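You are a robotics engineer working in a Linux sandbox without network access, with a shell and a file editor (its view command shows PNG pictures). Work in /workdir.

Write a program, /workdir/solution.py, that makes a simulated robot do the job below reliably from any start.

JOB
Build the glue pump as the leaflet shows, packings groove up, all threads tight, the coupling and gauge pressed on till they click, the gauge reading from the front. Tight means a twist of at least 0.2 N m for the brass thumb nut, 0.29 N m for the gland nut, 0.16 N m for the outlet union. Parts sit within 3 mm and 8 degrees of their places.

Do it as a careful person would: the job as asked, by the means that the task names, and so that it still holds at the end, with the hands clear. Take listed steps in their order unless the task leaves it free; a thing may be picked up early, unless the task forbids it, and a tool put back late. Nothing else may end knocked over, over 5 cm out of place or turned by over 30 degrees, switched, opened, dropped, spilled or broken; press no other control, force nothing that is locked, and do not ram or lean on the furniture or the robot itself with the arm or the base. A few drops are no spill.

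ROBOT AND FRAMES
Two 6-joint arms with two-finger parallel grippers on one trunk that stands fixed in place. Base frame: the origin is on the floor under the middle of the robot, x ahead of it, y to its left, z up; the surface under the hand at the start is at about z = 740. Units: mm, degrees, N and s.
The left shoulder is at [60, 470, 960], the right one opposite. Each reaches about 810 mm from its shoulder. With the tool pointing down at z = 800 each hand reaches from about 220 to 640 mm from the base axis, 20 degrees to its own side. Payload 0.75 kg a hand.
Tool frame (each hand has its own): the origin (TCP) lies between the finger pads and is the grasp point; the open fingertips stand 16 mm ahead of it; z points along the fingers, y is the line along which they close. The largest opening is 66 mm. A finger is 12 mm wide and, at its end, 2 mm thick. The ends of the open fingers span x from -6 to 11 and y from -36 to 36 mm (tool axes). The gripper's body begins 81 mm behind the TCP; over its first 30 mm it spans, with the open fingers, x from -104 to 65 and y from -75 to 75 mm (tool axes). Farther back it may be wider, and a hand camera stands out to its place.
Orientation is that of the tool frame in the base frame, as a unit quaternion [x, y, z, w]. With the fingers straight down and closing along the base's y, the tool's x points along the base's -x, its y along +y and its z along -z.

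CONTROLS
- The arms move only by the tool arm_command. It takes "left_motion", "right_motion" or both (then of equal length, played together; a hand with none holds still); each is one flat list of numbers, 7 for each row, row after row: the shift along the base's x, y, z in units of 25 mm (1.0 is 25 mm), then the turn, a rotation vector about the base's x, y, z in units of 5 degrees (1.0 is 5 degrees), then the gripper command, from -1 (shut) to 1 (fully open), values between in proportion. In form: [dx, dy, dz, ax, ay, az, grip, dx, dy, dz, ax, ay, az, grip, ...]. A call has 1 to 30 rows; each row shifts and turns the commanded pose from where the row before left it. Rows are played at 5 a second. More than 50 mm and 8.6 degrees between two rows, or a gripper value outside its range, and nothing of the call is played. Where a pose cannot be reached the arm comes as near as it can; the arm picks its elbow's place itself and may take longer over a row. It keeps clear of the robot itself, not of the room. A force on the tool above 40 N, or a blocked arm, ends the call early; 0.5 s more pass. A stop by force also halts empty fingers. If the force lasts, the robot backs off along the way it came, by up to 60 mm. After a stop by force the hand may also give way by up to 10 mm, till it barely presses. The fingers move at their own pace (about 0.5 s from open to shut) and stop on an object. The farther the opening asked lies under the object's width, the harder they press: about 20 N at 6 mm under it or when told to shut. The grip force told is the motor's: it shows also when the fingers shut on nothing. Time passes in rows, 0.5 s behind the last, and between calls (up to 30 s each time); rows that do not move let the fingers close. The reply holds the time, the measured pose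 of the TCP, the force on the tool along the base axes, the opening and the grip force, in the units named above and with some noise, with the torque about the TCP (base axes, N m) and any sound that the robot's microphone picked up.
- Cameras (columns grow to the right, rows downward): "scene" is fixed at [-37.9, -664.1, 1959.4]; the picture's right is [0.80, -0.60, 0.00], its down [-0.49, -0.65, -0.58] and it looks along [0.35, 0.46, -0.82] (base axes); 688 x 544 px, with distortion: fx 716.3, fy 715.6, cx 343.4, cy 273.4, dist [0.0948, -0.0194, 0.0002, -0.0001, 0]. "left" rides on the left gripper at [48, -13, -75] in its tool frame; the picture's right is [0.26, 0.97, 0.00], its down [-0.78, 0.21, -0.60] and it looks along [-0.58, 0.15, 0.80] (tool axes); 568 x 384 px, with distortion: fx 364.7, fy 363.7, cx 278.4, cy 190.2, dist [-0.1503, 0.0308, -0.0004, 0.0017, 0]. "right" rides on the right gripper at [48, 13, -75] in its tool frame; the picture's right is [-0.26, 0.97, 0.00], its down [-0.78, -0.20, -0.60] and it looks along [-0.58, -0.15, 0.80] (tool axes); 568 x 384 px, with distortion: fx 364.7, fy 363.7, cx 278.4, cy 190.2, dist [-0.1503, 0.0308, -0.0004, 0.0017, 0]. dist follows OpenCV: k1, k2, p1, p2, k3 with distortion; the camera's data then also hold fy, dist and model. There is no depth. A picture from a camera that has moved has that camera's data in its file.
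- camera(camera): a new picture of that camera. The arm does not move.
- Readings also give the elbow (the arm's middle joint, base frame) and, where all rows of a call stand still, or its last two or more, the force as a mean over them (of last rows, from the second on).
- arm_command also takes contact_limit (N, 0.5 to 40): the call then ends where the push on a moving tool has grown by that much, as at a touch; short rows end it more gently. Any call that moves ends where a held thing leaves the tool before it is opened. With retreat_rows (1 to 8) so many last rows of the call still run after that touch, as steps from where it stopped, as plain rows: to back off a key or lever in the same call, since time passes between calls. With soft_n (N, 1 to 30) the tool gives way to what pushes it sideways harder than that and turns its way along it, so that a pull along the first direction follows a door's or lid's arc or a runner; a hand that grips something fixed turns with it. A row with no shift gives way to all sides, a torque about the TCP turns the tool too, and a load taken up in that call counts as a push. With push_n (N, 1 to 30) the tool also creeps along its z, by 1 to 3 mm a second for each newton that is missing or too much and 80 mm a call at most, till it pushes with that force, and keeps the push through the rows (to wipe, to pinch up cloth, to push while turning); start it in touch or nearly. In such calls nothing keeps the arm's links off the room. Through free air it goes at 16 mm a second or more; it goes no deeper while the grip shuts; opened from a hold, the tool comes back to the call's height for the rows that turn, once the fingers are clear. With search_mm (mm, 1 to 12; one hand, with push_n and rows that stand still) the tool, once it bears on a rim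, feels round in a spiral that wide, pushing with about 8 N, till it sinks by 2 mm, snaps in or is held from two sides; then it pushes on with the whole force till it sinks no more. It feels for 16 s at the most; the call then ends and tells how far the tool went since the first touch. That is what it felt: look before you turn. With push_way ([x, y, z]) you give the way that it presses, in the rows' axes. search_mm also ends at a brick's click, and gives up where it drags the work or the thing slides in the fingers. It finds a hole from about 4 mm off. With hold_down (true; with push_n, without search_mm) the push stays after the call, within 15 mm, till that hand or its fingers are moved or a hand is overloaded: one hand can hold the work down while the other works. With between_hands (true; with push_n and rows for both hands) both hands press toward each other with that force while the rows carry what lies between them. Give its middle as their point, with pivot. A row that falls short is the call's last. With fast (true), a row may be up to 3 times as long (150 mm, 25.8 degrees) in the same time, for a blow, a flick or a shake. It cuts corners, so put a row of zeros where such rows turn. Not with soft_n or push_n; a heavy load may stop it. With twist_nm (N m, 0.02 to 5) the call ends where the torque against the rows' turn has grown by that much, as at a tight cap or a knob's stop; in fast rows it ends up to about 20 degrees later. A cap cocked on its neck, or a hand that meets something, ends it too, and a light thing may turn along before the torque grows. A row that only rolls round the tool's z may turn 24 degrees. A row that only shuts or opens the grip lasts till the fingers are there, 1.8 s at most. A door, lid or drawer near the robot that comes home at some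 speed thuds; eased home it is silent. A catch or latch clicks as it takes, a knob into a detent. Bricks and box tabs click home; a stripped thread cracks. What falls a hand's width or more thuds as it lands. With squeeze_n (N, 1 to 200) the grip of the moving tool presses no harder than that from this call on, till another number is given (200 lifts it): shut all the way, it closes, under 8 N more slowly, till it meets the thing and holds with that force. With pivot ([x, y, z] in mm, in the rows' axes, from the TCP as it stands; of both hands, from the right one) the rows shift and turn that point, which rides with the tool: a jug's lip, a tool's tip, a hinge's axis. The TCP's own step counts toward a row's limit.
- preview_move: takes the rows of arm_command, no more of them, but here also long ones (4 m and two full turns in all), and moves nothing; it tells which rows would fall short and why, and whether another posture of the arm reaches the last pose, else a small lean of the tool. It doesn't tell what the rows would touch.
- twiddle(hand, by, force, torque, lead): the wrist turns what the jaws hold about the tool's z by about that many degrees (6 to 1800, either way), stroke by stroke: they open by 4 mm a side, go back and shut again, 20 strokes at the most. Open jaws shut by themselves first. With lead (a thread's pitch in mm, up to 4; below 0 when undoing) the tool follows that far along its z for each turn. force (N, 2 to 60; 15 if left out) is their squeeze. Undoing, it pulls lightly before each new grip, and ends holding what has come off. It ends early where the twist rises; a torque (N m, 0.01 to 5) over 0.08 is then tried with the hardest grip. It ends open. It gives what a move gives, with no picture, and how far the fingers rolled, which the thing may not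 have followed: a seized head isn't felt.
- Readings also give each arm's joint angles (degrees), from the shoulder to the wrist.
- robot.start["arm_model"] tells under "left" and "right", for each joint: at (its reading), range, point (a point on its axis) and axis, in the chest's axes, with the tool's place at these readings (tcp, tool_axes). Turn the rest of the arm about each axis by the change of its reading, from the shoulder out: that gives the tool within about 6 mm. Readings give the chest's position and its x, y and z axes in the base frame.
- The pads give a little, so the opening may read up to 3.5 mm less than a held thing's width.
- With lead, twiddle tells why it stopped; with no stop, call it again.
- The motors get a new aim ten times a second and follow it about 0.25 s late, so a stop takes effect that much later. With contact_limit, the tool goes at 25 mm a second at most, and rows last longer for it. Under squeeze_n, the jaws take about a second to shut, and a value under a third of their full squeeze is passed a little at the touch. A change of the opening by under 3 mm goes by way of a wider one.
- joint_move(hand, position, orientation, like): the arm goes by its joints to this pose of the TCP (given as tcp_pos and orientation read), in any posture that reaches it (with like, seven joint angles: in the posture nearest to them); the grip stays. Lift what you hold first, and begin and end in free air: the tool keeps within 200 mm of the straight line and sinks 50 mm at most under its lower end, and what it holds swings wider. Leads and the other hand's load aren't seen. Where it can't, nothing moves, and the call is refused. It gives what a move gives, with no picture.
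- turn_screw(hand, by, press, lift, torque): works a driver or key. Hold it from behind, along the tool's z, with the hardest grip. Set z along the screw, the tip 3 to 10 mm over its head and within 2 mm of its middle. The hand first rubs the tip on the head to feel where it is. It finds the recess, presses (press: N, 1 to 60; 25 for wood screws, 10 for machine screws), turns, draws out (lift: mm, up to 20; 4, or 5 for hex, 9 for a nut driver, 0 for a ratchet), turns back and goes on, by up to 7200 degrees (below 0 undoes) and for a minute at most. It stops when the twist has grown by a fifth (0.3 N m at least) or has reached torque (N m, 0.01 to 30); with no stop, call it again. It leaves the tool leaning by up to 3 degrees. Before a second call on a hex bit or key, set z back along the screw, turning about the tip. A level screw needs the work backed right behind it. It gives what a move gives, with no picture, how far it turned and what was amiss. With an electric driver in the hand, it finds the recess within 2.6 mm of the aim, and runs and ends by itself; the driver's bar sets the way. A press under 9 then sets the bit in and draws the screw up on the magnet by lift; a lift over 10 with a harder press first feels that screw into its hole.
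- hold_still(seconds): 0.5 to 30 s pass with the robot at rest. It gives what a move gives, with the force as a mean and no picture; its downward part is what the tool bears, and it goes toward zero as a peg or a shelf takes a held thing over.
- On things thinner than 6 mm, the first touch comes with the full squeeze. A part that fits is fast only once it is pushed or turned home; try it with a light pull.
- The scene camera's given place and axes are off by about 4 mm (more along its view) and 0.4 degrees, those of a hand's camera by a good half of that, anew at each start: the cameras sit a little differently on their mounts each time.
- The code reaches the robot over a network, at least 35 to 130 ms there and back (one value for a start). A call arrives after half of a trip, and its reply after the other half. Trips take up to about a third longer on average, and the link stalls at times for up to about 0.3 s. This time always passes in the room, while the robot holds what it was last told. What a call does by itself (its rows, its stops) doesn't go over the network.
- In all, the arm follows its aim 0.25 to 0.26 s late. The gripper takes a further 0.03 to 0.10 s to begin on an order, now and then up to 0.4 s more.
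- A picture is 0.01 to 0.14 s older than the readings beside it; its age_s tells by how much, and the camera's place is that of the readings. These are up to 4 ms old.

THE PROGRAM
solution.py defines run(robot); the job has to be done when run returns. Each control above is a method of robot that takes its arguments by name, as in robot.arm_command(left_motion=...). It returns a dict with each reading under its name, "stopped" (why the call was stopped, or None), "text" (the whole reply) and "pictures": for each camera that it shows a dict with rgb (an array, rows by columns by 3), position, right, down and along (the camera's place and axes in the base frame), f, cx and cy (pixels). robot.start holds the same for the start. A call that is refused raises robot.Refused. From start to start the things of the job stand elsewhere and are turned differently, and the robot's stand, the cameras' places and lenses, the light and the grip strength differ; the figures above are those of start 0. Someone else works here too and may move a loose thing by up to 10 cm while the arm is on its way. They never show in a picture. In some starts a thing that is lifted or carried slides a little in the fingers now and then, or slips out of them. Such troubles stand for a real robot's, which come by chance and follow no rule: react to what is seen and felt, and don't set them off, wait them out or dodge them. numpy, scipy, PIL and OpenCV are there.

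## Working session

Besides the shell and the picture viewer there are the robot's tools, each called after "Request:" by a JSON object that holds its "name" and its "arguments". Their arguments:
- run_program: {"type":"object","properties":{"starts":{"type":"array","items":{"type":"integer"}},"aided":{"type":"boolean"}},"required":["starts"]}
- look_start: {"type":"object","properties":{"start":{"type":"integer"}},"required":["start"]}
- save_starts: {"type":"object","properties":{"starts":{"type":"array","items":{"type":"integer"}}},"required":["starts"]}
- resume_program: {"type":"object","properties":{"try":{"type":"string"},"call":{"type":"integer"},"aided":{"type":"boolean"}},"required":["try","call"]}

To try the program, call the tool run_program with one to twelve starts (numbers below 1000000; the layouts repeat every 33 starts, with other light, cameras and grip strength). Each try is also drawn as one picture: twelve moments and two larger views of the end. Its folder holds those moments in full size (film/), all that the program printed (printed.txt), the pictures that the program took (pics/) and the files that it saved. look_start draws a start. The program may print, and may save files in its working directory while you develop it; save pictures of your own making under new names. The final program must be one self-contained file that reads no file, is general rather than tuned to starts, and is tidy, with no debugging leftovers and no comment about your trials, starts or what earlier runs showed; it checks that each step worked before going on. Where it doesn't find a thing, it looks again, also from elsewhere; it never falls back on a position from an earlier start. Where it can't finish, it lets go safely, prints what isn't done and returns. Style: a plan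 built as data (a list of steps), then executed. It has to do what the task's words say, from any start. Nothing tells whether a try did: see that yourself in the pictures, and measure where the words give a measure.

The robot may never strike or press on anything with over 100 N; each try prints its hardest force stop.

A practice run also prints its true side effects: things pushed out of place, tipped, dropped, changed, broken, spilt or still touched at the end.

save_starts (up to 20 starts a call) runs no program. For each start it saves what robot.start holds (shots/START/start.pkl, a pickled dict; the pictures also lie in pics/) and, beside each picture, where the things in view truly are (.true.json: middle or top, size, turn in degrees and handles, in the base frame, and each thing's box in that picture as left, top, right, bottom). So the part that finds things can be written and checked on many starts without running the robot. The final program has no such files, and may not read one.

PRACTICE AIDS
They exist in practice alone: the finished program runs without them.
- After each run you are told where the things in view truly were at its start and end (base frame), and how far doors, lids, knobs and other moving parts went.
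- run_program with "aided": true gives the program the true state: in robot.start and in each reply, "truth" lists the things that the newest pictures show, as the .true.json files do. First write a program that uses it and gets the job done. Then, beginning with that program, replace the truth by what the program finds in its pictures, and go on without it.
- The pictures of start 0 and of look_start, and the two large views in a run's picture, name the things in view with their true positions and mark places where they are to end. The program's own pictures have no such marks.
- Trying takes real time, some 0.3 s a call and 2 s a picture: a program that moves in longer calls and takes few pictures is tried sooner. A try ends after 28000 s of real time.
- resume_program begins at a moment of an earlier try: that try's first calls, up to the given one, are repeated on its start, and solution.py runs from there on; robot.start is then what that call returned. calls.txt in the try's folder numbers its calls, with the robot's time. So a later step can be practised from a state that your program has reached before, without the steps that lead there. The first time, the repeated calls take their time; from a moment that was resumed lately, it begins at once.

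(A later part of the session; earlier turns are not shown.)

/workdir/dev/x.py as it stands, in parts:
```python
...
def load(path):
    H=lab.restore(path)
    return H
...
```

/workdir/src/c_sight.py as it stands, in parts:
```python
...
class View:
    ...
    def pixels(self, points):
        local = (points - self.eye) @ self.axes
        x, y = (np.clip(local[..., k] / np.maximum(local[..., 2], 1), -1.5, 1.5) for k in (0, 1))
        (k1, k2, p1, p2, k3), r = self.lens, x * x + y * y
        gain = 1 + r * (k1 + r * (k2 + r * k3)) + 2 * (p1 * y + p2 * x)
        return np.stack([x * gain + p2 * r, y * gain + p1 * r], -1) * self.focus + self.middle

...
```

```bash
cd /workdir; cat src/f_job.py; cat dev/lab.py dev/x.py dev/n.sh
```

```text
from e_hands import *


# ------------------------------------------------------------------ the job

# at: the part's place in the foot's frame. entries: the heights of its underside at which it starts onto something.
# release: the height at which the fingers leave it. thread: its turns, and the twist that counts as tight.
Step = namedtuple("Step", "kind at entries release put_on fasten thread", defaults=[None, None])

PLAN = [
    Step(SEAT, (0, 0, 20), [26.5], 20, "seat"),
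    Step(LARGE_BALL, (0, 0, 30.5), [36], 32, "drop"),
    Step(CAGE, (0, 0, 28), [49, 36], 28, "seat"),
    Step(CYLINDER, (0, 0, 20), [62], 20, "seat"),
    Step(GASKET, (0, 0, 82), [96], 92.5, "hook"),
    Step(PISTON, (0, 0, 61.5), [96], 61.5, "seat"),
    Step(CASTING, (0, 0, 90), [162, 115], 90, "seat"),
    *[Step(NUT, (x, y, 107.3), [121], 114.5, "drop", "tighten", (6, 0.2)) for x, y, _ in CORNERS],
    Step(RING, (0, 0, 107), [162], 133, "drop"),
    Step(BLUE, (0, 0, 115), [162], 133, "drop"),
    Step(WHITE, (0, 0, 123), [162], 133, "drop"),
    Step(BLUE, (0, 0, 131), [162], 133, "drop"),
    Step(GLAND, (0, 0, 123), [162], 129, "drop", "tighten", (4, 0.29)),
    Step(COUPLING, (0, 0, 151.5), [162], 155, "press"),
    Step(SMALL_BALL, (*BOSS_AT[:2], 30), [34], 32.5, "drop"),
    Step(UNION, (*BOSS_AT[:2], 20.5), [44, 34], 25, "drop", "tighten", (3, 0.16)),
    Step(GAUGE, (*NIPPLE_AT[:2], 26), [38], 30, "press"),
]


class Job(Hands):
    """Builds the pump, step by step."""

    @property
    def pump(self):
        return next(part for part in self.world.parts if len(part.kind.lines))

    def place_of(self, step, pump=None, height=None):
        pump = pump or self.pump
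        return Body(step.kind, pump.point(*step.at[:2], step.at[2] if height is None else height), pump.axes)

    def pump_with(self, step, height=None):
        pieces = [*self.pump.kind.pieces, (step.kind, (*step.at[:2], step.at[2] if height is None else height))]
        return Body(Kind("pump", face=FOOT.face, pieces=pieces, lines=FOOT.lines), self.pump.base, self.pump.axes)

    def carry_out(self, step):
        self.persist(self.put_on, step)
        if step.fasten:
            self.turned = 0.0
            self.persist(getattr(self, step.fasten), step)
        self.pump.kind = self.pump_with(step).kind

    def persist(self, action, *arguments):
        for tries_left in range(3, -1, -1):
            try:
                return action(*arguments)
            except Trouble as trouble:
                print(f"{trouble}" + "; trying again" * bool(tries_left))
                note("TROUBLE", why=trouble)
                self.recover()
                if not tries_left:
                    raise

    def recover(self):
        """Brings the hand up, and what it still holds back to where it was taken."""
        arm = self.active
        if self.load and GRIPS[self.load.part.kind].holds(arm.opening):
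            arm.lift(15, 5, learn=False)
            self.set_down(self.load.part, self.load.axes)
        elif self.load:
            part, self.load = self.load.part, None
            part.base = np.r_[arm.pose()[0][:2], TABLE]
            self.world.parts.append(part)
        elif arm and arm.grip < arm.opening:
            arm.set_grip(arm.opening + 10)

    # ---------------------------------------------------------- putting a part on

    def put_on(self, step):
        parts = [part for part in self.world.parts if part.kind is step.kind]
        if not parts:
            raise Trouble(f"no {step.kind.name} was found")
        axes = self.fetch(min(parts, key=lambda part: norm(part.base - self.pump.base)), self.place_of(step))
        arm = self.active
        for _ in range(3):
            goal, axes = self.aim(arm, axes, step)
            if getattr(self, step.put_on)(arm, goal, axes, step):
                self.let_go()
                if not step.fasten:
                    self.inspect(arm, axes, step)
                return
            note("FAILED entry", self.look(arm), truth=self.truth(goal))
            arm.relax()
            arm.lift(10, 5, learn=False)
        raise Trouble(f"the {step.kind.name} did not go on")

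    def aim(self, arm, axes, step):
        """Shows the held part and its place to the camera together: (its place, the axes that hold it upright)."""
        held, entry = self.load.held, self.place_of(step, height=step.entries[0]).base
        near, level = (entry, max(32, step.kind.radius + 16)), spin(heading(axes[:, 1]) - 90)
        positions = [(entry + 26 * UP - axes @ held.base + level @ [x, y, 0], 1 - np.hypot(x, y) / 200)
                     for x in range(-16, 17, 8) for y in range(-40, 41, 10)]
        view = self.look_from(arm, positions, axes, self.pump, near)
        part = self.see_held(view)
        pump = view.fit(self.pump, [part], 4, (2, 2, 1, 0.01, 0.01, 0.6), near=near)
        goal = self.place_of(step, pump)
        note("aim", view, pump, part, moved=goal.base - self.place_of(step).base, yaw=heading(pump.axes[:, 0]) - heading(self.pump.axes[:, 0]))
        axes = turn(np.degrees(cross(axes @ held.axes[:, 2], UP))) @ axes
        if step.kind.period:
            axes = spin(wrap(heading(goal.axes[:, 0]) - heading(axes @ held.axes[:, 0]), step.kind.period)) @ axes
        return goal, axes

    def height(self, arm):
        """How high above the table the held part's underside is."""
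        return arm.rates(self.load.held.base)[0][2] - TABLE

    def enter(self, arm, goal, axes, height):
        """Starts the held part onto what stands at that height under it; tells whether it went on."""
        point, entry = self.load.held.base, np.r_[goal.base[:2], TABLE + height]
        if self.height(arm) > height + 16 and norm((arm.rates(point)[0] - entry)[:2]) > 5:
            arm.go(arm.line(entry + 16 * UP - axes @ point, axes, 15), rest=0)
        arm.go(arm.line(entry + 4.5 * UP - axes @ point, axes, 10))
        arm.trim(point, entry, 0.4, arc=True)
        self.where(arm, entry, "hover")
        arm.sink(point, entry[2] - 6)
        self.where(arm, entry, "sunk")
        for width in 1.1, 1.6:
            if self.height(arm) < height - 3.5:
                return True
            arm.sink(point, entry[2] - 6)
            arm.wiggle(width)
            self.where(arm, entry, "wiggled")
        return self.height(arm) < height - 3.5

    def drop(self, arm, goal, axes, step):
        """Brings the held part down to where the fingers leave it; tells whether it got there."""
        point, end = self.load.held.base, np.r_[goal.base[:2], TABLE + step.release]
        if step.kind.ball:
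            self.lower(arm, point, end, axes, 10)
        elif not all(self.enter(arm, goal, axes, height) for height in step.entries):
            return False
        elif self.height(arm) > step.release + 2:
            arm.go(arm.line(end - axes @ point, axes, 5), learn=False)
        self.where(arm, end, "down")
        return self.height(arm) < step.release + 5

    def seat(self, arm, goal, axes, step):
        if not all(self.enter(arm, goal, axes, height) for height in step.entries):
            return False
        point, end = self.load.held.base, np.r_[goal.base[:2], TABLE + step.release]
        arm.go(arm.line(end - axes @ point, axes, 5), learn=False)
        self.where(arm, end, "down")
        arm.push(point, end, 4)
        self.where(arm, end, "push")
        if self.height(arm) > step.release + 2:
            arm.wiggle(1.1)
            self.where(arm, end, "wiggled")
        arm.relax()
        return self.height(arm) < step.release + 3

    def hook(self, arm, goal, axes, step):
        """Hooks the far side of a ring over a rim, and then draws the held side over it."""
        point, rim, out = self.load.held.base, np.r_[goal.base[:2], TABLE + step.entries[0]], axes[:, 1]
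        tilted = turn(cross(UP, out) * 8) @ axes
        arm.go(arm.line(rim + 8 * UP + 3 * out - tilted @ point, tilted, 15))
        arm.trim(point, rim + 3 * out, 0.5)
        for down, over, turned in (1.5, 3, tilted), (2.5, -2, tilted), (3.5, -2, axes):
            arm.go(arm.line(rim - down * UP + over * out - turned @ point, turned, 2.5), learn=False)
            self.where(arm, rim, "hook")
        return self.height(arm) < step.entries[0]

    def press(self, arm, goal, axes, step):
        """Presses the held part on, harder and harder, till it is heard to click."""
        if not self.drop(arm, goal, axes, step):
            return False
        arm.heard.clear()
        for force in np.arange(3, 27, 2.5):
            arm.push(self.load.held.base, goal.base, force)
            self.where(arm, goal.base, f"press {force}")
            if arm.heard or self.height(arm) < step.at[2] - 5:
                break
        note("pressed", self.look(arm), truth=self.truth(goal), heard=arm.heard)
        arm.relax()
        return True

    def look_at_pump(self, arm, axes, step, goal):
        top = np.r_[goal.base[:2], max(TABLE + step.entries[0], goal.base[2] + step.kind.height)]
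        self.world.parts.append(goal)
        try:
            return self.look_at(arm, goal, axes, top)
        finally:
            self.world.parts.remove(goal)

    def inspect(self, arm, axes, step, height=None):
        """Looks at the part on the pump; returns it as seen."""
        goal = self.place_of(step, height=height)
        view = self.look_at_pump(arm, axes, step, goal)
        pump = view.fit(self.pump, [goal], 4, (2, 2, 1, 0.01, 0.01, 0.6), near=(goal.mark(), 75))
        note("pump", view, pump, goal, moved=pump.base - self.pump.base)
        goal = self.place_of(step, pump, height)
        fits = [view.fit(Body(step.kind, goal.base + rise * UP, goal.axes), [pump], doubt=(0.7, 0.7, 3, 2, 2, 2)) for rise in range(0, 16, 3)]
        seen = max(fits, key=lambda fit: fit.support)
        note("inspect", view, seen, pump, d=seen.base - goal.base, all=" ".join(f"{f.support:.2f}@{f.base[2] - goal.base[2]:.1f}" for f in fits), truth=self.truth(goal))
        return seen

    def where(self, arm, at, tag):
        note(tag, d=arm.rates(self.load.held.base)[0] - at, F=np.array(arm.reply[arm.name + "_contact_force"]), op=arm.opening)

    def truth(self, goal):
        return lab_truth(self.robot, goal)

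    # ---------------------------------------------------------- making it fast

    def strokes(self, part):
        """The arm, lean and bearings, from first to last, that allow the widest stroke round the part."""
        grip, choices = GRIPS[part.kind], []
        for arm in self.arms:
            for lean in LEANS:
                costs = self.awkwardness(arm, lean, Body(part.kind, part.base), grip.width + 10, self.bodies(), 25)
                for first in range(len(BEARINGS)):
                    run = np.roll(costs, -first)
                    for count in range(2, 16):
                        choices.append((run[:count + 1].max() + 250 / count + abs(lean) + 8 * (arm is not self.active),
                                        arm, lean, BEARINGS[first] + 12 * count, BEARINGS[first]))
        best = min(choices, key=lambda choice: choice[0])
        note("strokes", cost=best[0], arm=best[1].name, lean=best[2], first=best[3], last=best[4])
        return best[1:]

    def tighten(self, step):
        """Screws the part down stroke by stroke, till the twist has risen or the pads have long slipped."""
        grip, (turns, tight) = GRIPS[step.kind], step.thread
        arm, lean, first, last = self.strokes(self.place_of(step, height=step.release))
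        middle, goal = hand_axes((first + last) / 2, lean), self.place_of(step, height=step.release)
        view = self.look_at_pump(arm, middle, step, goal)
        seen = view.fit(goal, [self.pump], 6, (4, 4, 1.5, 1, 1, 1))
        note("nut", view, seen, self.pump, moved=seen.base - goal.base, truth=self.truth(goal))
        if seen.support < 0.25:
            raise Trouble(f"the {step.kind.name} is not on its thread")
        base, bearing, free, rises = seen.base, (first + last) / 2, {}, []
        descent = (step.release - step.at[2]) / turns / 360

        def turn_to(end, holding):
            path, count = [arm.joints], int(abs(end - bearing) / (14 if holding else 24)) + 1
            for between in np.linspace(bearing, end, count + 1)[1:]:
                self.turned += holding * (bearing - end) / count
                base[2] = TABLE + max(step.release - descent * self.turned, step.at[2])
                axes = hand_axes(between, lean)
                path.append(arm.solve(grip.tool_at(base, axes), axes, path[-1]))
            arm.go(path[1:], rest=2 * holding, learn=not holding, fast=True)
            return end

        def centre():
            position, axes = arm.pose()
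            base[:2] += axes[:2, 1] * ((position + TIPS * axes[:, 2] - base)[:2] @ axes[:2, 1])

        arm.grip, base[2] = grip.width + 10, TABLE + max(step.release - descent * self.turned, step.at[2])
        self.lower(arm, np.zeros(3), grip.tool_at(base, middle), middle, step.kind.height - grip.height + 7)
        while (len(rises) < 3 or max(rises) < tight) and self.turned < 400 * turns + 360:
            bearing = turn_to(first, False)
            arm.set_grip(0, squeeze_n=200)
            if not grip.holds(arm.opening):
                raise Trouble(f"the fingers did not close on the {step.kind.name}")
            centre()
            closing_in, twists = self.turned > 360 * turns - 2 * (first - last) - 30, []
            for end in np.linspace(first, last, (first - last + 8) // 30 + 1 if closing_in else 3)[1:]:
                bearing = turn_to(end, True)
                rise = arm.twist() - free.setdefault(end, arm.twist())
                twists.append(f"{arm.twist():.2f}/{rise:.2f}")
                if rise > max(0.6 * tight, 0.12) and self.turned > 340 * turns:
                    rises.append(rise)
                    break
                centre()
            note("stroke", turned=self.turned, twists=" ".join(twists), op=arm.opening, d=arm.pose()[0] - grip.tool_at(base, arm.pose()[1]), c=base - seen.base * 0 - goal.base)
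            arm.set_grip(grip.width + 10)
        turn_to((first + last) / 2, False)
        arm.lift(step.kind.height - grip.height + 12, 15, learn=False)
        note("tightened", rises=np.round(rises, 2).tolist(), turned=self.turned)
        self.inspect(arm, middle, step)


def run(robot):
    job, left = Job(robot), list(PLAN)
    try:
        job.survey()
        while left:
            job.carry_out(left[0])
            del left[0]
            note("DONE", state=job)
    except Trouble:
        print("Not done: " + ", ".join(step.kind.name for step in left))
    job.park()
"""development harness: notes, overlays, checkpoints"""
import sys,pickle,time,builtins,os; sys.path[:0]=['/workdir/dev','/workdir/src']
import numpy as np,cv2
np.set_printoptions(suppress=True,precision=1,linewidth=200,floatmode='fixed')
LOG=[]; N=[0]
class Rec:
    def __init__(s,robot): s._r=robot; s.start=robot.start; s.Refused=robot.Refused; s.n=0; s.last=None; s.log=[]
    def __getattr__(s,n):
        if n.startswith('__'): raise AttributeError(n)
        f=getattr(s._r,n)
        def g(**kw):
            r=f(**kw); s.n+=1; s.last=r
            if 'truth' in r: s.truth=r['truth']
            t=r['text']; extra=[l for l in t.split('\n') if not any(l.startswith(k) for k in('clock','left_','right_','chest'))]
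            with open('replies.txt','a') as o: o.write(f"{s.n} {n} {({k:v for k,v in kw.items() if 'motion' not in k})} t={r.get('clock')} {' | '.join(extra) if n!='camera' else ''}\n")
            return r
        return g
ROBOT=[None]
def fmt(v): return f'{v:.2f}' if isinstance(v,(float,np.floating)) else str(v)
def lab_truth(robot,goal):
    return ' '.join(f"{t['name'].split()[-1]}({t['centre'][0]:.0f},{t['centre'][1]:.0f},{t['centre'][2]-740:.0f} t{t['tilt']} y{t['yaw']:.0f})" for t in getattr(robot,'truth',[]) if NAMES.get(t['name'])==goal.kind.name and np.linalg.norm(np.array(t['centre'][:2])-goal.base[:2])<25)
NAMES={'pump foot':'pump foot','ceramic valve seat':'valve seat','large steel ball':'large ball','brass ball cage':'ball cage','pump cylinder':'cylinder','orange gasket':'gasket','pump piston':'piston','top casting':'top casting','support ring':'support ring','blue packing':'blue packing','white packing':'white packing','small steel ball':'small ball','brass thumb nut':'thumb nut','gland nut':'gland nut','red rod coupling':'coupling','outlet union':'outlet union','pressure gauge':'gauge'}
builtins.lab_truth=lab_truth
def note(tag,view=None,*bodies,**kw):
    if 'state' in kw:
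        job=kw['state']; k=len(job.pump.kind.pieces)-6
        with open(f'cp_{k}.pkl','wb') as f: P(f).dump((ROBOT[0].n,job))
        kw=dict(step=k,clock=job.active.reply['clock'] if job.active else 0)
    s=f"{ROBOT[0].n if ROBOT[0] else ''} {tag} "+' '.join(f'[{b.kind.name} {b.base} s{b.support:.2f} v{b.shown:.2f}]' for b in bodies)+' '+' '.join(f'{k}={fmt(v)}' for k,v in kw.items())
    if view is not None:
        N[0]+=1; s+=f' #{N[0]}'; sc=1.5; W=np.array([567,383]); im=cv2.resize(np.ascontiguousarray(view.rgb[::-1,::-1,::-1]),None,fx=sc,fy=sc,interpolation=cv2.INTER_CUBIC)
        for b in bodies:
            for p in view.edges(b,[o for o in bodies if o is not b],5)[1]: cv2.circle(im,tuple(((W-p+.5)*sc*16-8).astype(int).tolist()),12,(255,0,255),-1,cv2.LINE_AA,4)
        os.makedirs('ov',exist_ok=True); cv2.putText(im,f'{N[0]} {tag}',(5,20),0,.7,(0,255,255),2); cv2.imwrite(f'ov/{N[0]:03d}.jpg',im)
        r=view.arm.robot; view.arm.robot=None
        pickle.dump((tag,view,[(b.kind.name,b.base,b.axes) for b in bodies]),open(f'ov/{N[0]:03d}.pkl','wb')); view.arm.robot=r
    with open('notes.txt','a') as o: o.write(s+'\n')
builtins.note=note
import b_shapes
KINDS={k.name:k for k in vars(b_shapes).values() if isinstance(k,b_shapes.Kind)}
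class P(pickle.Pickler):
    def persistent_id(s,o):
        if isinstance(o,Rec): return 'robot'
        if isinstance(o,b_shapes.Kind) and KINDS.get(o.name) is o: return o.name
        if isinstance(o,np.ndarray) and o.shape[:2]==(384,568): return 'none'
class U(pickle.Unpickler):
    def persistent_load(s,i): return ROBOT[0] if i=='robot' else None if i=='none' else KINDS[i]
def save(name,state):
    with open(f'cp_{name}.pkl','wb') as f: P(f).dump((ROBOT[0].n,state))
    note('checkpoint '+str(name))
def restore(path):
    n,state=U(open(path,'rb')).load()
    if ROBOT[0]: ROBOT[0].n=n
    return state
def begin(robot): ROBOT[0]=Rec(robot); return ROBOT[0]
import a_arm
_follow=a_arm.Arm.go
def follow(self,path,*a,**kw):
    q0=self.joints.copy(); a0=self.aim.copy(); r=_follow(self,path,*a,**kw)
    with open('follow.txt','a') as o: o.write(f"{ROBOT[0].n if ROBOT[0] else 0} {self.name[0]} n{len(path)} "+' '.join(k+'='+','.join(f'{x:.2f}' for x in v) for k,v in dict(want=path[-1]-q0,daim=self.aim-a0,got=self.joints-q0,lead=self.aim-self.joints,sag=self.sag,fr=self.friction,q=self.joints).items())+'\n')
    return r
a_arm.Arm.go=follow
import lab; from f_job import *
import f_job
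def load(path):
    H=lab.restore(path)
    return H
def go_on(job,upto=99):
    left=PLAN[len(job.pump.kind.pieces)-6:upto]
    try:
        while left:
            job.carry_out(left[0]); del left[0]; note("DONE",state=job)
    except Trouble as t: print("Not done",t)
    job.park()
#!/bin/bash
# notes of a run: n.sh RUN_start from to [width]
d=/workdir/runs/$1; sed 's/np.float64//g; s/np.int64//g; s/  */ /g; s/(the readings are from after the stop)//; s/; the commanded pose is now the measured one//' $d/notes.txt | awk -v a=${2:-0} -v b=${3:-99999} '$1>=a && $1<=b' | cut -c1-${4:-200}
```

```bash
cd /workdir; for s in 1 2 3 6 8 12 13 20; do echo "== $s"; ls -l --time-style=full-iso runs/029_start$s/ov/001.jpg runs/029_start$s/notes.txt | awk '{print $7}' | tr '\n' ' '; echo; grep -n -i "left the tool\|thud\|slid" runs/029_start$s/replies.txt | cut -c1-260 | head -8; done; ls runs/029_start2 | head -40
```

```text
== 1
22:57:05.811679905 21:59:05.294396127 
== 2
22:14:57.352606241 21:58:46.365717558 
263:263 arm_command {} t=501.8 left joints allow a turn about the tool's z of: [100.0, -240.0] | stopped in row 6 (left hand): the held thing left the tool; the commanded pose is now the measured one
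== 3
22:59:15.651603323 21:58:47.245971874 
1231:1231 arm_command {} t=2058.6 right joints allow a turn about the tool's z of: [180.0, -160.0] | head pan, tilt: [7.2, 52.2] | stops so far: 2, the hardest at 40 N | stopped in row 3 (right hand): the held thing left the tool; the commanded pose is now the
== 6
22:49:08.621754602 21:59:02.511157056 
1032:1032 arm_command {} t=1703.7 left joints allow a turn about the tool's z of: [180.0, -160.0] | heard: thud, thud
== 8
23:03:53.062136615 21:59:06.980158012 
1354:1354 arm_command {} t=2226.9 left joints allow a turn about the tool's z of: [100.0, -240.0] | stops so far: 1, the hardest at 40 N | stopped in row 8 (left hand): the held thing left the tool; the commanded pose is now the measured one
== 12
22:43:46.870586568 21:58:29.669629196 
100:100 arm_command {} t=183.2 left joints allow a turn about the tool's z of: [200.0, -140.0] | heard: thud
101:101 arm_command {} t=184.8 left joints allow a turn about the tool's z of: [200.0, -140.0] | heard: thud, thud
== 13
22:07:08.957843729 21:59:01.161364250 
213:213 arm_command {} t=356.9 left joints allow a turn about the tool's z of: [170.0, -170.0] | heard: thud
214:214 arm_command {} t=357.7 left joints allow a turn about the tool's z of: [170.0, -180.0] | stopped in row 2 (left hand): the held thing left the tool; the commanded pose is now the measured one
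== 20
23:06:54.742144278 21:58:49.385024247 
calls.txt
cp_1.pkl
cp_2.pkl
film
film.png
follow.txt
notes.txt
ov
pics
printed.txt
replies.txt
solution.py
```

```bash
cd /workdir; bash dev/n.sh 029_start2 225 300 220 | head -24; echo; sed -n 255,266p runs/029_start2/replies.txt | cut -c1-200; echo; sed -n 258,266p runs/029_start2/calls.txt | cut -c1-300; echo ======; bash dev/n.sh 029_start13 195 230 220 | head -12;  sed -n 208,216p runs/029_start13/calls.txt | cut -c1-300; echo =====; bash dev/n.sh 029_start8 1340 1370 220 | head; sed -n 1350,1356p runs/029_start8/calls.txt | cut -c1-300
```

```text
230 pump [pump foot [424.0 143.6 740.6] s0.64 v0.70] [valve seat [423.6 143.3 760.0] s0.00 v0.00] moved=[0.4 0.3 0.6] #26
230 inspect [valve seat [423.9 143.1 760.1] s0.72 v1.00] [pump foot [424.0 143.6 740.6] s0.64 v0.70] d=[-0.1 -0.5 -0.5] all=0.72@-0.5 0.71@-0.3 0.46@4.1 0.46@5.1 0.42@6.3 0.34@13.2 truth=seat(420,140,28 t0 y-74) #27
230 DONE step=1 clock=447.00
230 plan kind=large ball arm=left lean=-12 cost=((17.527736630499135), (192), (336)) relay=None least=-7.47
234 pick [large ball [600.7 308.5 740.0] s0.59 v1.00] moved=[ 3.3 1.5 -0.0] yaw=-0.00 #28
235 trim tries=0 miss=[-0.8 -0.5]
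237 grip opening=17.30 force=33.10 miss=[-0.4 -0.6 -0.1]
242 aim [pump [424.1 143.4 740.4] s0.72 v0.85] [large ball [415.5 136.7 800.1] s0.00 v0.00] moved=[0.5 0.1 0.4] yaw=0.00 #29
243 trim tries=0 miss=[-0.3 -0.5]
245 down d=[1.8 1.6 0.6] F=[ 3.9 -6.9 8.7] op=17.30
251 pump [pump [424.0 143.5 740.1] s0.58 v0.82] [large ball [423.6 143.3 770.5] s0.00 v0.00] moved=[0.4 0.1 0.1] #30
251 inspect [large ball [424.4 143.2 770.2] s0.67 v1.00] [pump [424.0 143.5 740.1] s0.58 v0.82] d=[ 0.4 -0.2 -0.4] all=0.67@-0.4 0.60@2.2 0.51@6.0 0.54@7.4 0.41@9.4 0.32@16.4 truth=ball(420,141,40 t25 y-2) #31
251 DONE step=2 clock=478.80
251 plan kind=ball cage arm=left lean=0 cost=((12.27356934720698), (312), (60)) relay=None least=-12.73
255 pick [ball cage [444.5 651.0 740.0] s0.64 v1.00] moved=[-0.3 2.2 -0.0] yaw=-0.00 #32
258 trim tries=2 miss=[ 1.1 -0.2]
261 grip opening=36.00 force=33.10 miss=[-2.7 -0.1 0.2]
263 TROUBLE why=the left arm was stopped: stopped in row 6 (left hand): the held thing left the tool
263 plan kind=ball cage arm=left lean=0 cost=((11.661718453461308), (312), (60)) relay=None least=-13.34
267 pick [ball cage [443.5 646.2 740.0] s0.01 v1.00] moved=[ 1.3 -2.2 0.0] yaw=-0.00 #33
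271 search [ball cage [503.1 708.8 740.0] s0.00 v0.00] merits=[(0.4)] #34
271 plan kind=ball cage arm=left lean=43 cost=((56.74809037268151), (96), (60)) relay=[310.0 190.0 740.0] least=62.71
274 pick [ball cage [503.1 708.8 740.0] s0.00 v0.00] moved=[0.0 0.0 0.0] yaw=-0.00 #35
278 search [ball cage [503.1 708.7 740.0] s0.00 v0.00] merits=[(0.42)] #36

255 camera {'camera': 'left'} t=None 
256 arm_command {} t=491.0 left joints allow a turn about the tool's z of: [100.0, -240.0]
257 arm_command {} t=492.6 left joints allow a turn about the tool's z of: [100.0, -240.0]
258 arm_command {} t=494.2 left joints allow a turn about the tool's z of: [100.0, -240.0]
259 arm_command {} t=495.8 left joints allow a turn about the tool's z of: [100.0, -240.0]
260 arm_command {} t=496.8 left joints allow a turn about the tool's z of: [100.0, -240.0]
261 arm_command {'squeeze_n': 200} t=497.8 left joints allow a turn about the tool's z of: [100.0, -240.0]
262 arm_command {} t=499.4 left joints allow a turn about the tool's z of: [100.0, -240.0]
263 arm_command {} t=501.8 left joints allow a turn about the tool's z of: [100.0, -240.0] | stopped in row 6 (left hand): the held thing left the tool; the commanded pose is now the measured one
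264 joint_move {'hand': 'left', 'position': [445.0181747213777, 645.7447781680937, 936.4070024769642], 'like': [-25.6, 16.3, 0.0, 94.7, 2.3, 69.5, -72.6], 'orientation': [0.3918914034450808, 0.9197612
265 arm_command {} t=505.7 left joints allow a turn about the tool's z of: [100.0, -240.0]
266 arm_command {} t=507.5 left joints allow a turn about the tool's z of: [100.0, -240.0]

258 494.2 s arm_command
259 495.8 s arm_command
260 496.8 s arm_command
261 497.8 s arm_command
262 499.4 s arm_command
263 501.8 s arm_command
264 503.5 s joint_move
265 505.7 s arm_command
266 507.5 s arm_command
======
200 pump [pump [407.2 119.4 738.8] s0.51 v0.72] [gasket [407.5 118.7 822.0] s0.00 v0.00] moved=[-0.3 0.6 -1.2] #26
200 inspect [gasket [407.5 120.1 820.6] s0.67 v0.65] [pump [407.2 119.4 738.8] s0.51 v0.72] d=[ 0.3 0.7 -0.2] all=0.67@-0.2 0.67@-0.0 0.28@4.7 0.29@9.7 0.31@10.4 0.21@12.8 truth=gasket(408,117,86 t0 y86) #27
200 DONE step=5 clock=334.00
200 plan kind=piston arm=left lean=0 cost=((0.1298113405750133), (336), (60)) relay=None least=-24.87
204 pick [piston [435.9 299.1 740.0] s0.70 v1.00] moved=[ 0.1 0.4 -0.0] yaw=-0.00 #28
208 trim tries=3 miss=[0.5 0.3]
211 grip opening=10.90 force=27.30 miss=[-0.7 -0.2 0.4]
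214 TROUBLE why=the left arm was stopped: stopped in row 2 (left hand): the held thing left the tool
214 plan kind=piston arm=left lean=0 cost=((0.12714416949780527), (336), (60)) relay=None least=-24.87
218 pick [piston [438.2 296.2 740.0] s0.08 v1.00] moved=[ 2.9 -1.6 0.0] yaw=-0.00 #29
222 search merits=[] #30
225 search merits=[] #31
208 349.4 s arm_command
209 351.2 s arm_command
210 352.2 s arm_command
211 353.2 s arm_command
212 354.8 s arm_command
213 356.9 s arm_command
214 357.7 s arm_command
215 359.4 s joint_move
216 361.6 s arm_command
=====
1342 plan kind=gauge arm=left lean=-12 cost=((57.92581641989573), (312), (312)) relay=None least=32.93
1346 pick [gauge [307.4 49.0 740.0] s0.41 v1.00] moved=[-1.5 -0.6 -0.0] yaw=-94.00 #109
1349 trim tries=2 miss=[0.2 0.8]
1352 grip opening=42.60 force=22.40 miss=[-1.0 -0.7 -2.2]
1354 TROUBLE why=the left arm was stopped: stopped in row 8 (left hand): the held thing left the tool
1354 plan kind=gauge arm=left lean=0 cost=((1.5838979158485174), (324), (324)) relay=[310.0 570.0 740.0] least=56.21
1358 pick [gauge [299.2 42.8 740.0] s0.03 v1.00] moved=[-3.1 -0.9 0.0] yaw=158.00 #110
1362 search [gauge [269.3 141.1 740.0] s0.00 v0.00] merits=[(0.33)] #111
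1362 plan kind=gauge arm=left lean=-12 cost=((55.65025506537806), (312), (312)) relay=None least=30.65
1365 pick [gauge [266.8 142.7 740.0] s0.32 v1.00] moved=[-2.5 1.7 -0.0] yaw=124.00 #112
1350 2219.7 s arm_command
1351 2220.7 s arm_command
1352 2222.2 s arm_command
1353 2223.8 s arm_command
1354 2226.9 s arm_command
1355 2229.1 s joint_move
1356 2231.4 s arm_command
```

View /workdir/runs/029_start13/film.png

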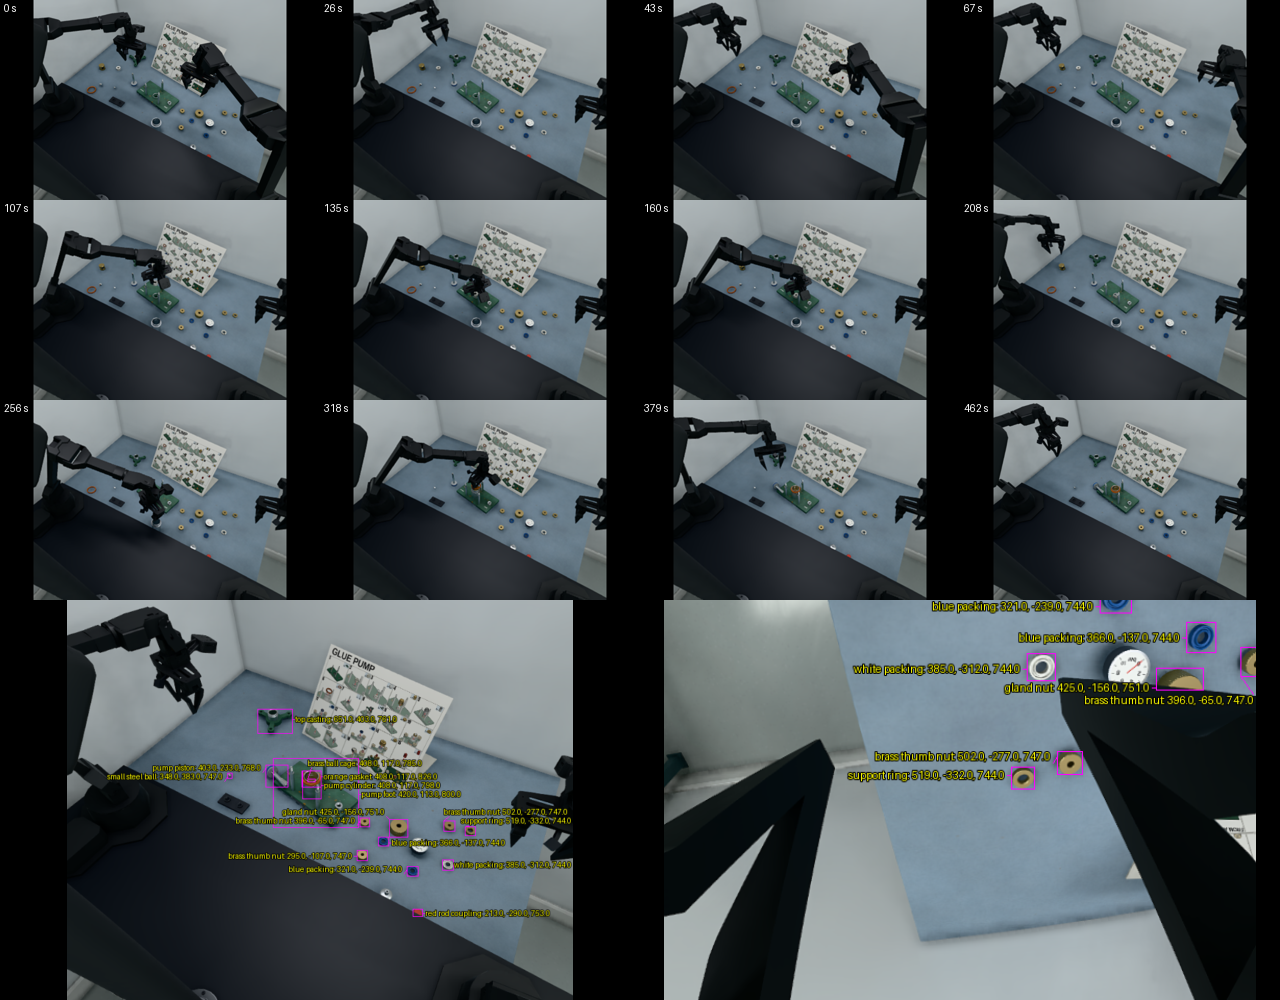

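```bash
cd /workdir; for s in 2 3 6 13 20; do echo "== $s"; bash dev/n.sh 029_start$s 0 240 150 | awk '/aim/{f=1} f{print} /DONE step=1 /{exit}' | grep -v "trim\|pump \[" | cut -c1-130 | head -24; done
```

```text
== 2
66 aim [pump foot [424.0 144.0 740.4] s0.91 v0.71] [valve seat [414.9 137.4 792.2] s0.00 v0.00] moved=[0.4 0.7 0.4] yaw=-0.00 #5
70 hover d=[ 1.2 -1.6 5.2] F=[-1.1 -0.3 -1.5] op=28.60
71 sunk d=[ 1.7 -0.2 0.3] F=[-0.9 1.5 9.4] op=28.60
73 wiggled d=[ 0.8 0.5 -0.9] F=[-5.1 7.0 8.3] op=28.60
75 wiggled d=[ 0.9 0.7 -1.1] F=[-1.3 2.5 11.2] op=28.60
76 FAILED entry truth=seat(420,140,33 t1 y-70) #6
82 held [valve seat [403.0 141.9 791.1] s0.72 v0.80] moved=[-0.1 0.0 0.2] tilt=[ 0.0 -0.2 0.0] #7
82 aim [pump foot [424.2 143.4 740.4] s0.88 v0.79] [valve seat [403.0 141.9 791.1] s0.00 v0.00] moved=[0.6 0.1 0.4] yaw=0.00 #8
84 hover d=[ 1.3 -1.2 4.4] F=[-8.6 11.6 3.7] op=28.60
85 sunk d=[ 1.3 -1.4 1.9] F=[-11.4 13.3 12.2] op=28.60
87 wiggled d=[ 0.8 0.7 -1.0] F=[-5.5 7.6 10.7] op=28.60
89 wiggled d=[ 0.3 1.0 -0.9] F=[ 2.1 -2.2 10.4] op=28.60
90 FAILED entry truth=seat(420,140,33 t1 y-70) #9
96 held [valve seat [404.0 142.0 791.7] s0.73 v0.80] moved=[0.3 0.0 0.7] tilt=[-0.2 1.2 -0.3] #10
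96 aim [pump foot [424.2 143.7 740.3] s0.87 v0.78] [valve seat [404.0 142.0 791.7] s0.00 v0.00] moved=[0.6 0.4 0.3] yaw=0.00 #11
102 hover d=[ 1.3 -1.9 5.9] F=[ 2.4 -2.1 -1.0] op=28.20
103 sunk d=[ 1.2 -1.7 1.8] F=[-11.0 11.4 11.6] op=28.20
105 wiggled d=[ 0.9 1.7 -3.2] F=[ 4.2 -2.6 10.9] op=28.20
107 wiggled d=[ 0.8 1.0 -3.4] F=[ 4.7 -3.5 11.2] op=28.20
108 FAILED entry truth=seat(420,140,31 t1 y-74) #12
110 TROUBLE why=the valve seat did not go on
120 plan kind=valve seat arm=left lean=-12 cost=((14.552296195102151), (60), (336)) relay=None least=-10.45
124 pick [valve seat [536.6 390.3 740.0] s0.75 v1.00] moved=[-1.8 0.7 -0.0] yaw=-0.00 #13
129 grip opening=28.20 force=33.30 miss=[-1.0 -0.8 -1.2]
== 3
59 aim [pump foot [434.0 56.6 740.4] s0.75 v0.75] [valve seat [427.3 81.5 790.7] s0.00 v0.00] moved=[-0.1 -0.3 0.4] yaw=0.00 #3
63 hover d=[ 0.7 -1.4 5.5] F=[ 0.3 0.2 -2.8] op=28.30
64 sunk d=[ 0.1 -0.3 -1.9] F=[-7.7 7.5 4.1] op=28.30
66 wiggled d=[ 0.2 -0.5 -3.5] F=[-0.6 0.5 4.6] op=28.30
67 down d=[ 0.4 -0.7 2.9] F=[ 4.5 -5.9 12.8] op=28.30
68 push d=[ 0.3 -0.7 2.9] F=[ 7.7 -10.2 13.7] op=28.30
69 wiggled d=[ 0.1 -0.4 2.9] F=[-5.5 6.3 10.1] op=28.30
71 FAILED entry truth=seat(431,55,31 t1 y20) #4
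77 held [valve seat [423.6 73.7 793.8] s0.70 v0.83] moved=[ 0.0 -0.0 -0.0] tilt=[ 0.1 -0.0 0.1] #5
77 aim [pump foot [434.2 56.4 740.3] s0.86 v0.75] [valve seat [423.6 73.7 793.8] s0.00 v0.00] moved=[ 0.0 -0.5 0.3] yaw=-0.00 #6
81 hover d=[ 1.1 -1.7 7.1] F=[-7.1 7.8 0.0] op=28.30
82 sunk d=[ 0.5 -1.3 -3.4] F=[ 0.5 -1.4 5.6] op=28.30
84 wiggled d=[ 1.1 -1.8 -3.5] F=[-0.1 0.0 6.5] op=28.30
85 down d=[ 1.1 -1.8 3.0] F=[0.0 0.1 6.5] op=28.30
86 push d=[ 1.0 -1.8 3.0] F=[ 0.3 0.3 11.3] op=28.30
87 wiggled d=[ 1.0 -1.7 3.0] F=[ 6.4 -11.0 13.5] op=28.30
89 FAILED entry truth=seat(432,54,31 t1 y20) #7
95 held [valve seat [424.6 74.2 793.3] s0.70 v0.83] moved=[ 0.0 -0.0 -0.0] tilt=[ 0.0 -0.0 0.1] #8
95 aim [pump foot [434.1 56.3 740.2] s0.82 v0.73] [valve seat [424.6 74.2 793.3] s0.00 v0.00] moved=[-0.1 -0.6 0.2] yaw=-0.00 #9
100 hover d=[ 1.1 -1.7 5.7] F=[-0.5 0.6 -1.0] op=28.30
101 sunk d=[ 0.0 -0.7 -3.3] F=[-8.0 9.8 4.6] op=28.30
103 wiggled d=[ 0.6 -0.8 -3.3] F=[ 0.4 -0.2 6.9] op=28.30
105 wiggled d=[ 1.0 -0.6 -3.5] F=[-2.0 2.6 6.1] op=28.30
106 down d=[ 0.2 -0.4 3.1] F=[ 7.1 -8.5 -5.0] op=28.30
== 6
57 aim [pump foot [450.3 77.8 740.2] s0.69 v1.00] [valve seat [482.0 110.7 788.3] s0.00 v0.00] moved=[-0.7 -1.1 0.2] yaw=0.00 #3
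64 hover d=[ 1.0 -1.3 4.9] F=[-1.2 0.9 -0.9] op=28.20
65 sunk d=[ 0.4 -0.4 -4.0] F=[-11.0 11.5 2.8] op=28.20
66 down d=[ 0.5 -0.5 2.5] F=[ 15.0 -15.4 -4.1] op=28.20
67 push d=[ 0.4 -0.7 2.3] F=[ 4.5 -4.5 11.3] op=28.20
68 wiggled d=[ 0.3 -0.8 2.3] F=[-2.9 2.6 9.3] op=28.20
70 FAILED entry truth=seat(454,80,31 t1 y94) #4
76 held [valve seat [478.1 106.2 792.2] s0.71 v0.82] moved=[-0.0 -0.0 0.1] tilt=[ 0.0 -0.0 0.0] #5
76 aim [pump foot [450.3 78.1 740.1] s0.68 v0.94] [valve seat [478.1 106.2 792.2] s0.00 v0.00] moved=[-0.8 -0.8 0.1] yaw=0.00 #6
81 hover d=[ 0.8 -1.2 4.3] F=[-2.9 3.1 -1.7] op=28.20
82 sunk d=[ 0.7 -0.3 -2.2] F=[-9.4 9.1 3.6] op=28.20
84 wiggled d=[ 0.5 -0.8 -4.3] F=[ 1.5 -0.1 6.7] op=28.20
85 down d=[ 0.6 -0.9 2.2] F=[ 8.4 -7.2 9.7] op=28.20
86 push d=[ 0.6 -1.1 2.1] F=[ 7.6 -6.8 15.4] op=28.20
87 wiggled d=[ 0.4 -0.9 2.0] F=[ 4.3 -5.5 11.5] op=28.20
94 inspect [valve seat [449.9 78.0 761.7] s0.69 v0.94] [pump foot [450.4 78.2 740.1] s0.49 v0.80] d=[-0.5 -0.2 1.7] all=0.68@0.5 0
94 DONE step=1 clock=172.60
== 13
57 aim [pump foot [408.4 118.5 739.0] s0.83 v0.75] [valve seat [390.8 111.5 793.9] s0.00 v0.00] moved=[ 0.9 -0.2 -1.0] yaw=-0.00 #
60 hover d=[ 1.5 -1.8 6.3] F=[ 0.1 1.1 -1.0] op=28.50
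61 sunk d=[-1.1 0.4 -3.3] F=[-11.8 14.0 7.5] op=28.50
63 wiggled d=[-0.7 -0.0 -3.3] F=[ 4.3 -5.4 10.6] op=28.50
65 wiggled d=[-0.6 -0.3 -3.2] F=[-2.0 2.5 9.0] op=28.50
66 FAILED entry truth=seat(408,116,33 t1 y93) #4
72 held [valve seat [391.6 111.9 791.4] s0.69 v0.82] moved=[0.3 0.0 0.0] tilt=[-0.1 -0.0 -0.1] #5
72 aim [pump foot [408.4 118.8 739.1] s0.86 v0.73] [valve seat [391.6 111.9 791.4] s0.00 v0.00] moved=[ 0.9 0.1 -0.9] yaw=-0.00 #6
76 hover d=[ 1.8 -1.9 7.2] F=[-3.9 6.4 -0.1] op=28.50
77 sunk d=[-0.1 -1.2 -1.6] F=[-7.7 8.9 9.6] op=28.50
79 wiggled d=[-1.2 -1.0 -3.8] F=[-0.6 -2.3 8.8] op=28.50
80 down d=[-0.7 -1.0 2.7] F=[ 9.2 -12.5 13.5] op=28.50
81 push d=[-0.7 -0.9 2.7] F=[ 2.1 -2.9 18.2] op=28.50
82 wiggled d=[-1.4 -1.1 2.5] F=[ 0.3 1.0 13.4] op=28.50
89 inspect [valve seat [408.5 118.1 758.6] s0.77 v1.00] [pump foot [408.5 118.7 739.3] s0.67 v0.68] d=[-0.0 -0.5 -0.7] all=0.77@-0
89 DONE step=1 clock=165.40
== 20
59 aim [pump foot [446.0 80.9 739.8] s0.77 v0.78] [valve seat [429.4 92.5 794.5] s0.00 v0.00] moved=[ 0.3 -0.3 -0.2] yaw=-0.00 #3
63 hover d=[ 1.4 -1.4 6.0] F=[ 2.4 -2.8 -1.8] op=28.80
64 sunk d=[-0.6 -0.1 -2.7] F=[-3.1 6.1 7.6] op=28.80
66 wiggled d=[-1.2 -0.6 -3.0] F=[-10.4 12.7 6.9] op=28.80
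68 wiggled d=[-1.9 -1.0 -3.5] F=[-4.9 5.0 10.5] op=28.80
69 FAILED entry truth=seat(438,83,31 t1 y-5) #4
75 held [valve seat [429.1 92.0 792.0] s0.72 v0.81] moved=[ 0.1 -0.0 -0.1] tilt=[0.1 0.2 0.1] #5
75 aim [pump foot [445.9 80.8 739.7] s0.81 v0.75] [valve seat [429.1 92.0 792.0] s0.00 v0.00] moved=[ 0.2 -0.3 -0.3] yaw=-0.00 #6
78 hover d=[ 1.0 -1.1 4.3] F=[-0.3 1.2 -2.1] op=28.80
79 sunk d=[ 0.2 -0.6 -1.5] F=[-10.2 9.9 8.5] op=28.80
81 wiggled d=[-0.3 -1.3 -3.2] F=[-3.4 1.3 10.6] op=28.80
83 wiggled d=[-1.2 -1.0 -3.5] F=[-3.6 3.1 10.9] op=28.80
84 FAILED entry truth=seat(438,83,31 t2 y-5) #7
90 held [valve seat [431.8 93.1 792.2] s0.74 v0.82] moved=[0.4 0.0 0.0] tilt=[-0.0 2.2 -0.1] #8
90 aim [pump foot [445.8 80.8 739.8] s0.80 v0.69] [valve seat [431.8 93.1 792.2] s0.00 v0.00] moved=[ 0.2 -0.4 -0.2] yaw=-0.00 #9
95 hover d=[ 1.5 -1.8 8.1] F=[-8.2 7.9 -0.9] op=28.80
96 sunk d=[ 1.0 -1.1 -0.1] F=[-12.6 12.3 10.5] op=28.80
98 wiggled d=[-0.4 0.6 -5.1] F=[ 5.5 -7.0 7.7] op=28.80
99 down d=[-0.0 -1.0 1.7] F=[ 10.9 -15.6 -5.0] op=28.80
100 push d=[ 0.2 -1.0 1.8] F=[-0.2 -2.9 17.7] op=28.80
107 inspect [valve seat [446.4 80.5 759.4] s0.68 v0.84] [pump foot [445.7 81.0 740.1] s0.62 v0.70] d=[ 0.6 -0.4 -0.7] all=0.68@-0.
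107 DONE step=1 clock=202.60
```

```bash
cd /workdir; cat dev/ov.py; python3 - <<'E'
import cv2,numpy as np,pickle,sys
sys.path[:0]=['dev','src']
import lab
from f_job import *
ims=[]
for run,n in (('029_start3',3),('029_start3',4),('029_start2',5),('029_start2',6),('029_start6',3),('029_start6',4)):
    tag,view,bodies=pickle.load(open(f'runs/{run}/ov/{n:03d}.pkl','rb'))
    if bodies: c=bodies[0][1]+[0,0,25]
    p=view.pixels(c[None])[0].astype(int)
    im=cv2.getRectSubPix(view.rgb,(160,120),tuple(map(float,p)))[::-1,::-1,::-1]
    ims.append(cv2.resize(im,None,fx=3.3,fy=3.3,interpolation=cv2.INTER_CUBIC))
cv2.imwrite('tmp/a.jpg',np.vstack([np.hstack(ims[0::2]),np.hstack(ims[1::2])]))
E
```

```text
import sys,glob,cv2; sys.path[:0]=['/workdir/dev']
from sheet import sheet
d=glob.glob(f'/workdir/runs/{sys.argv[1]}*')[0]; fs=[f'{d}/ov/{i:03d}.jpg' for i in eval(sys.argv[2])]
ims=[i for i in map(cv2.imread,fs) if i is not None]; c=int(sys.argv[3]); sheet(ims,c,'/workdir/tmp/a.jpg',float(sys.argv[4]) if len(sys.argv)>4 else min(1,1700/c/852))
```

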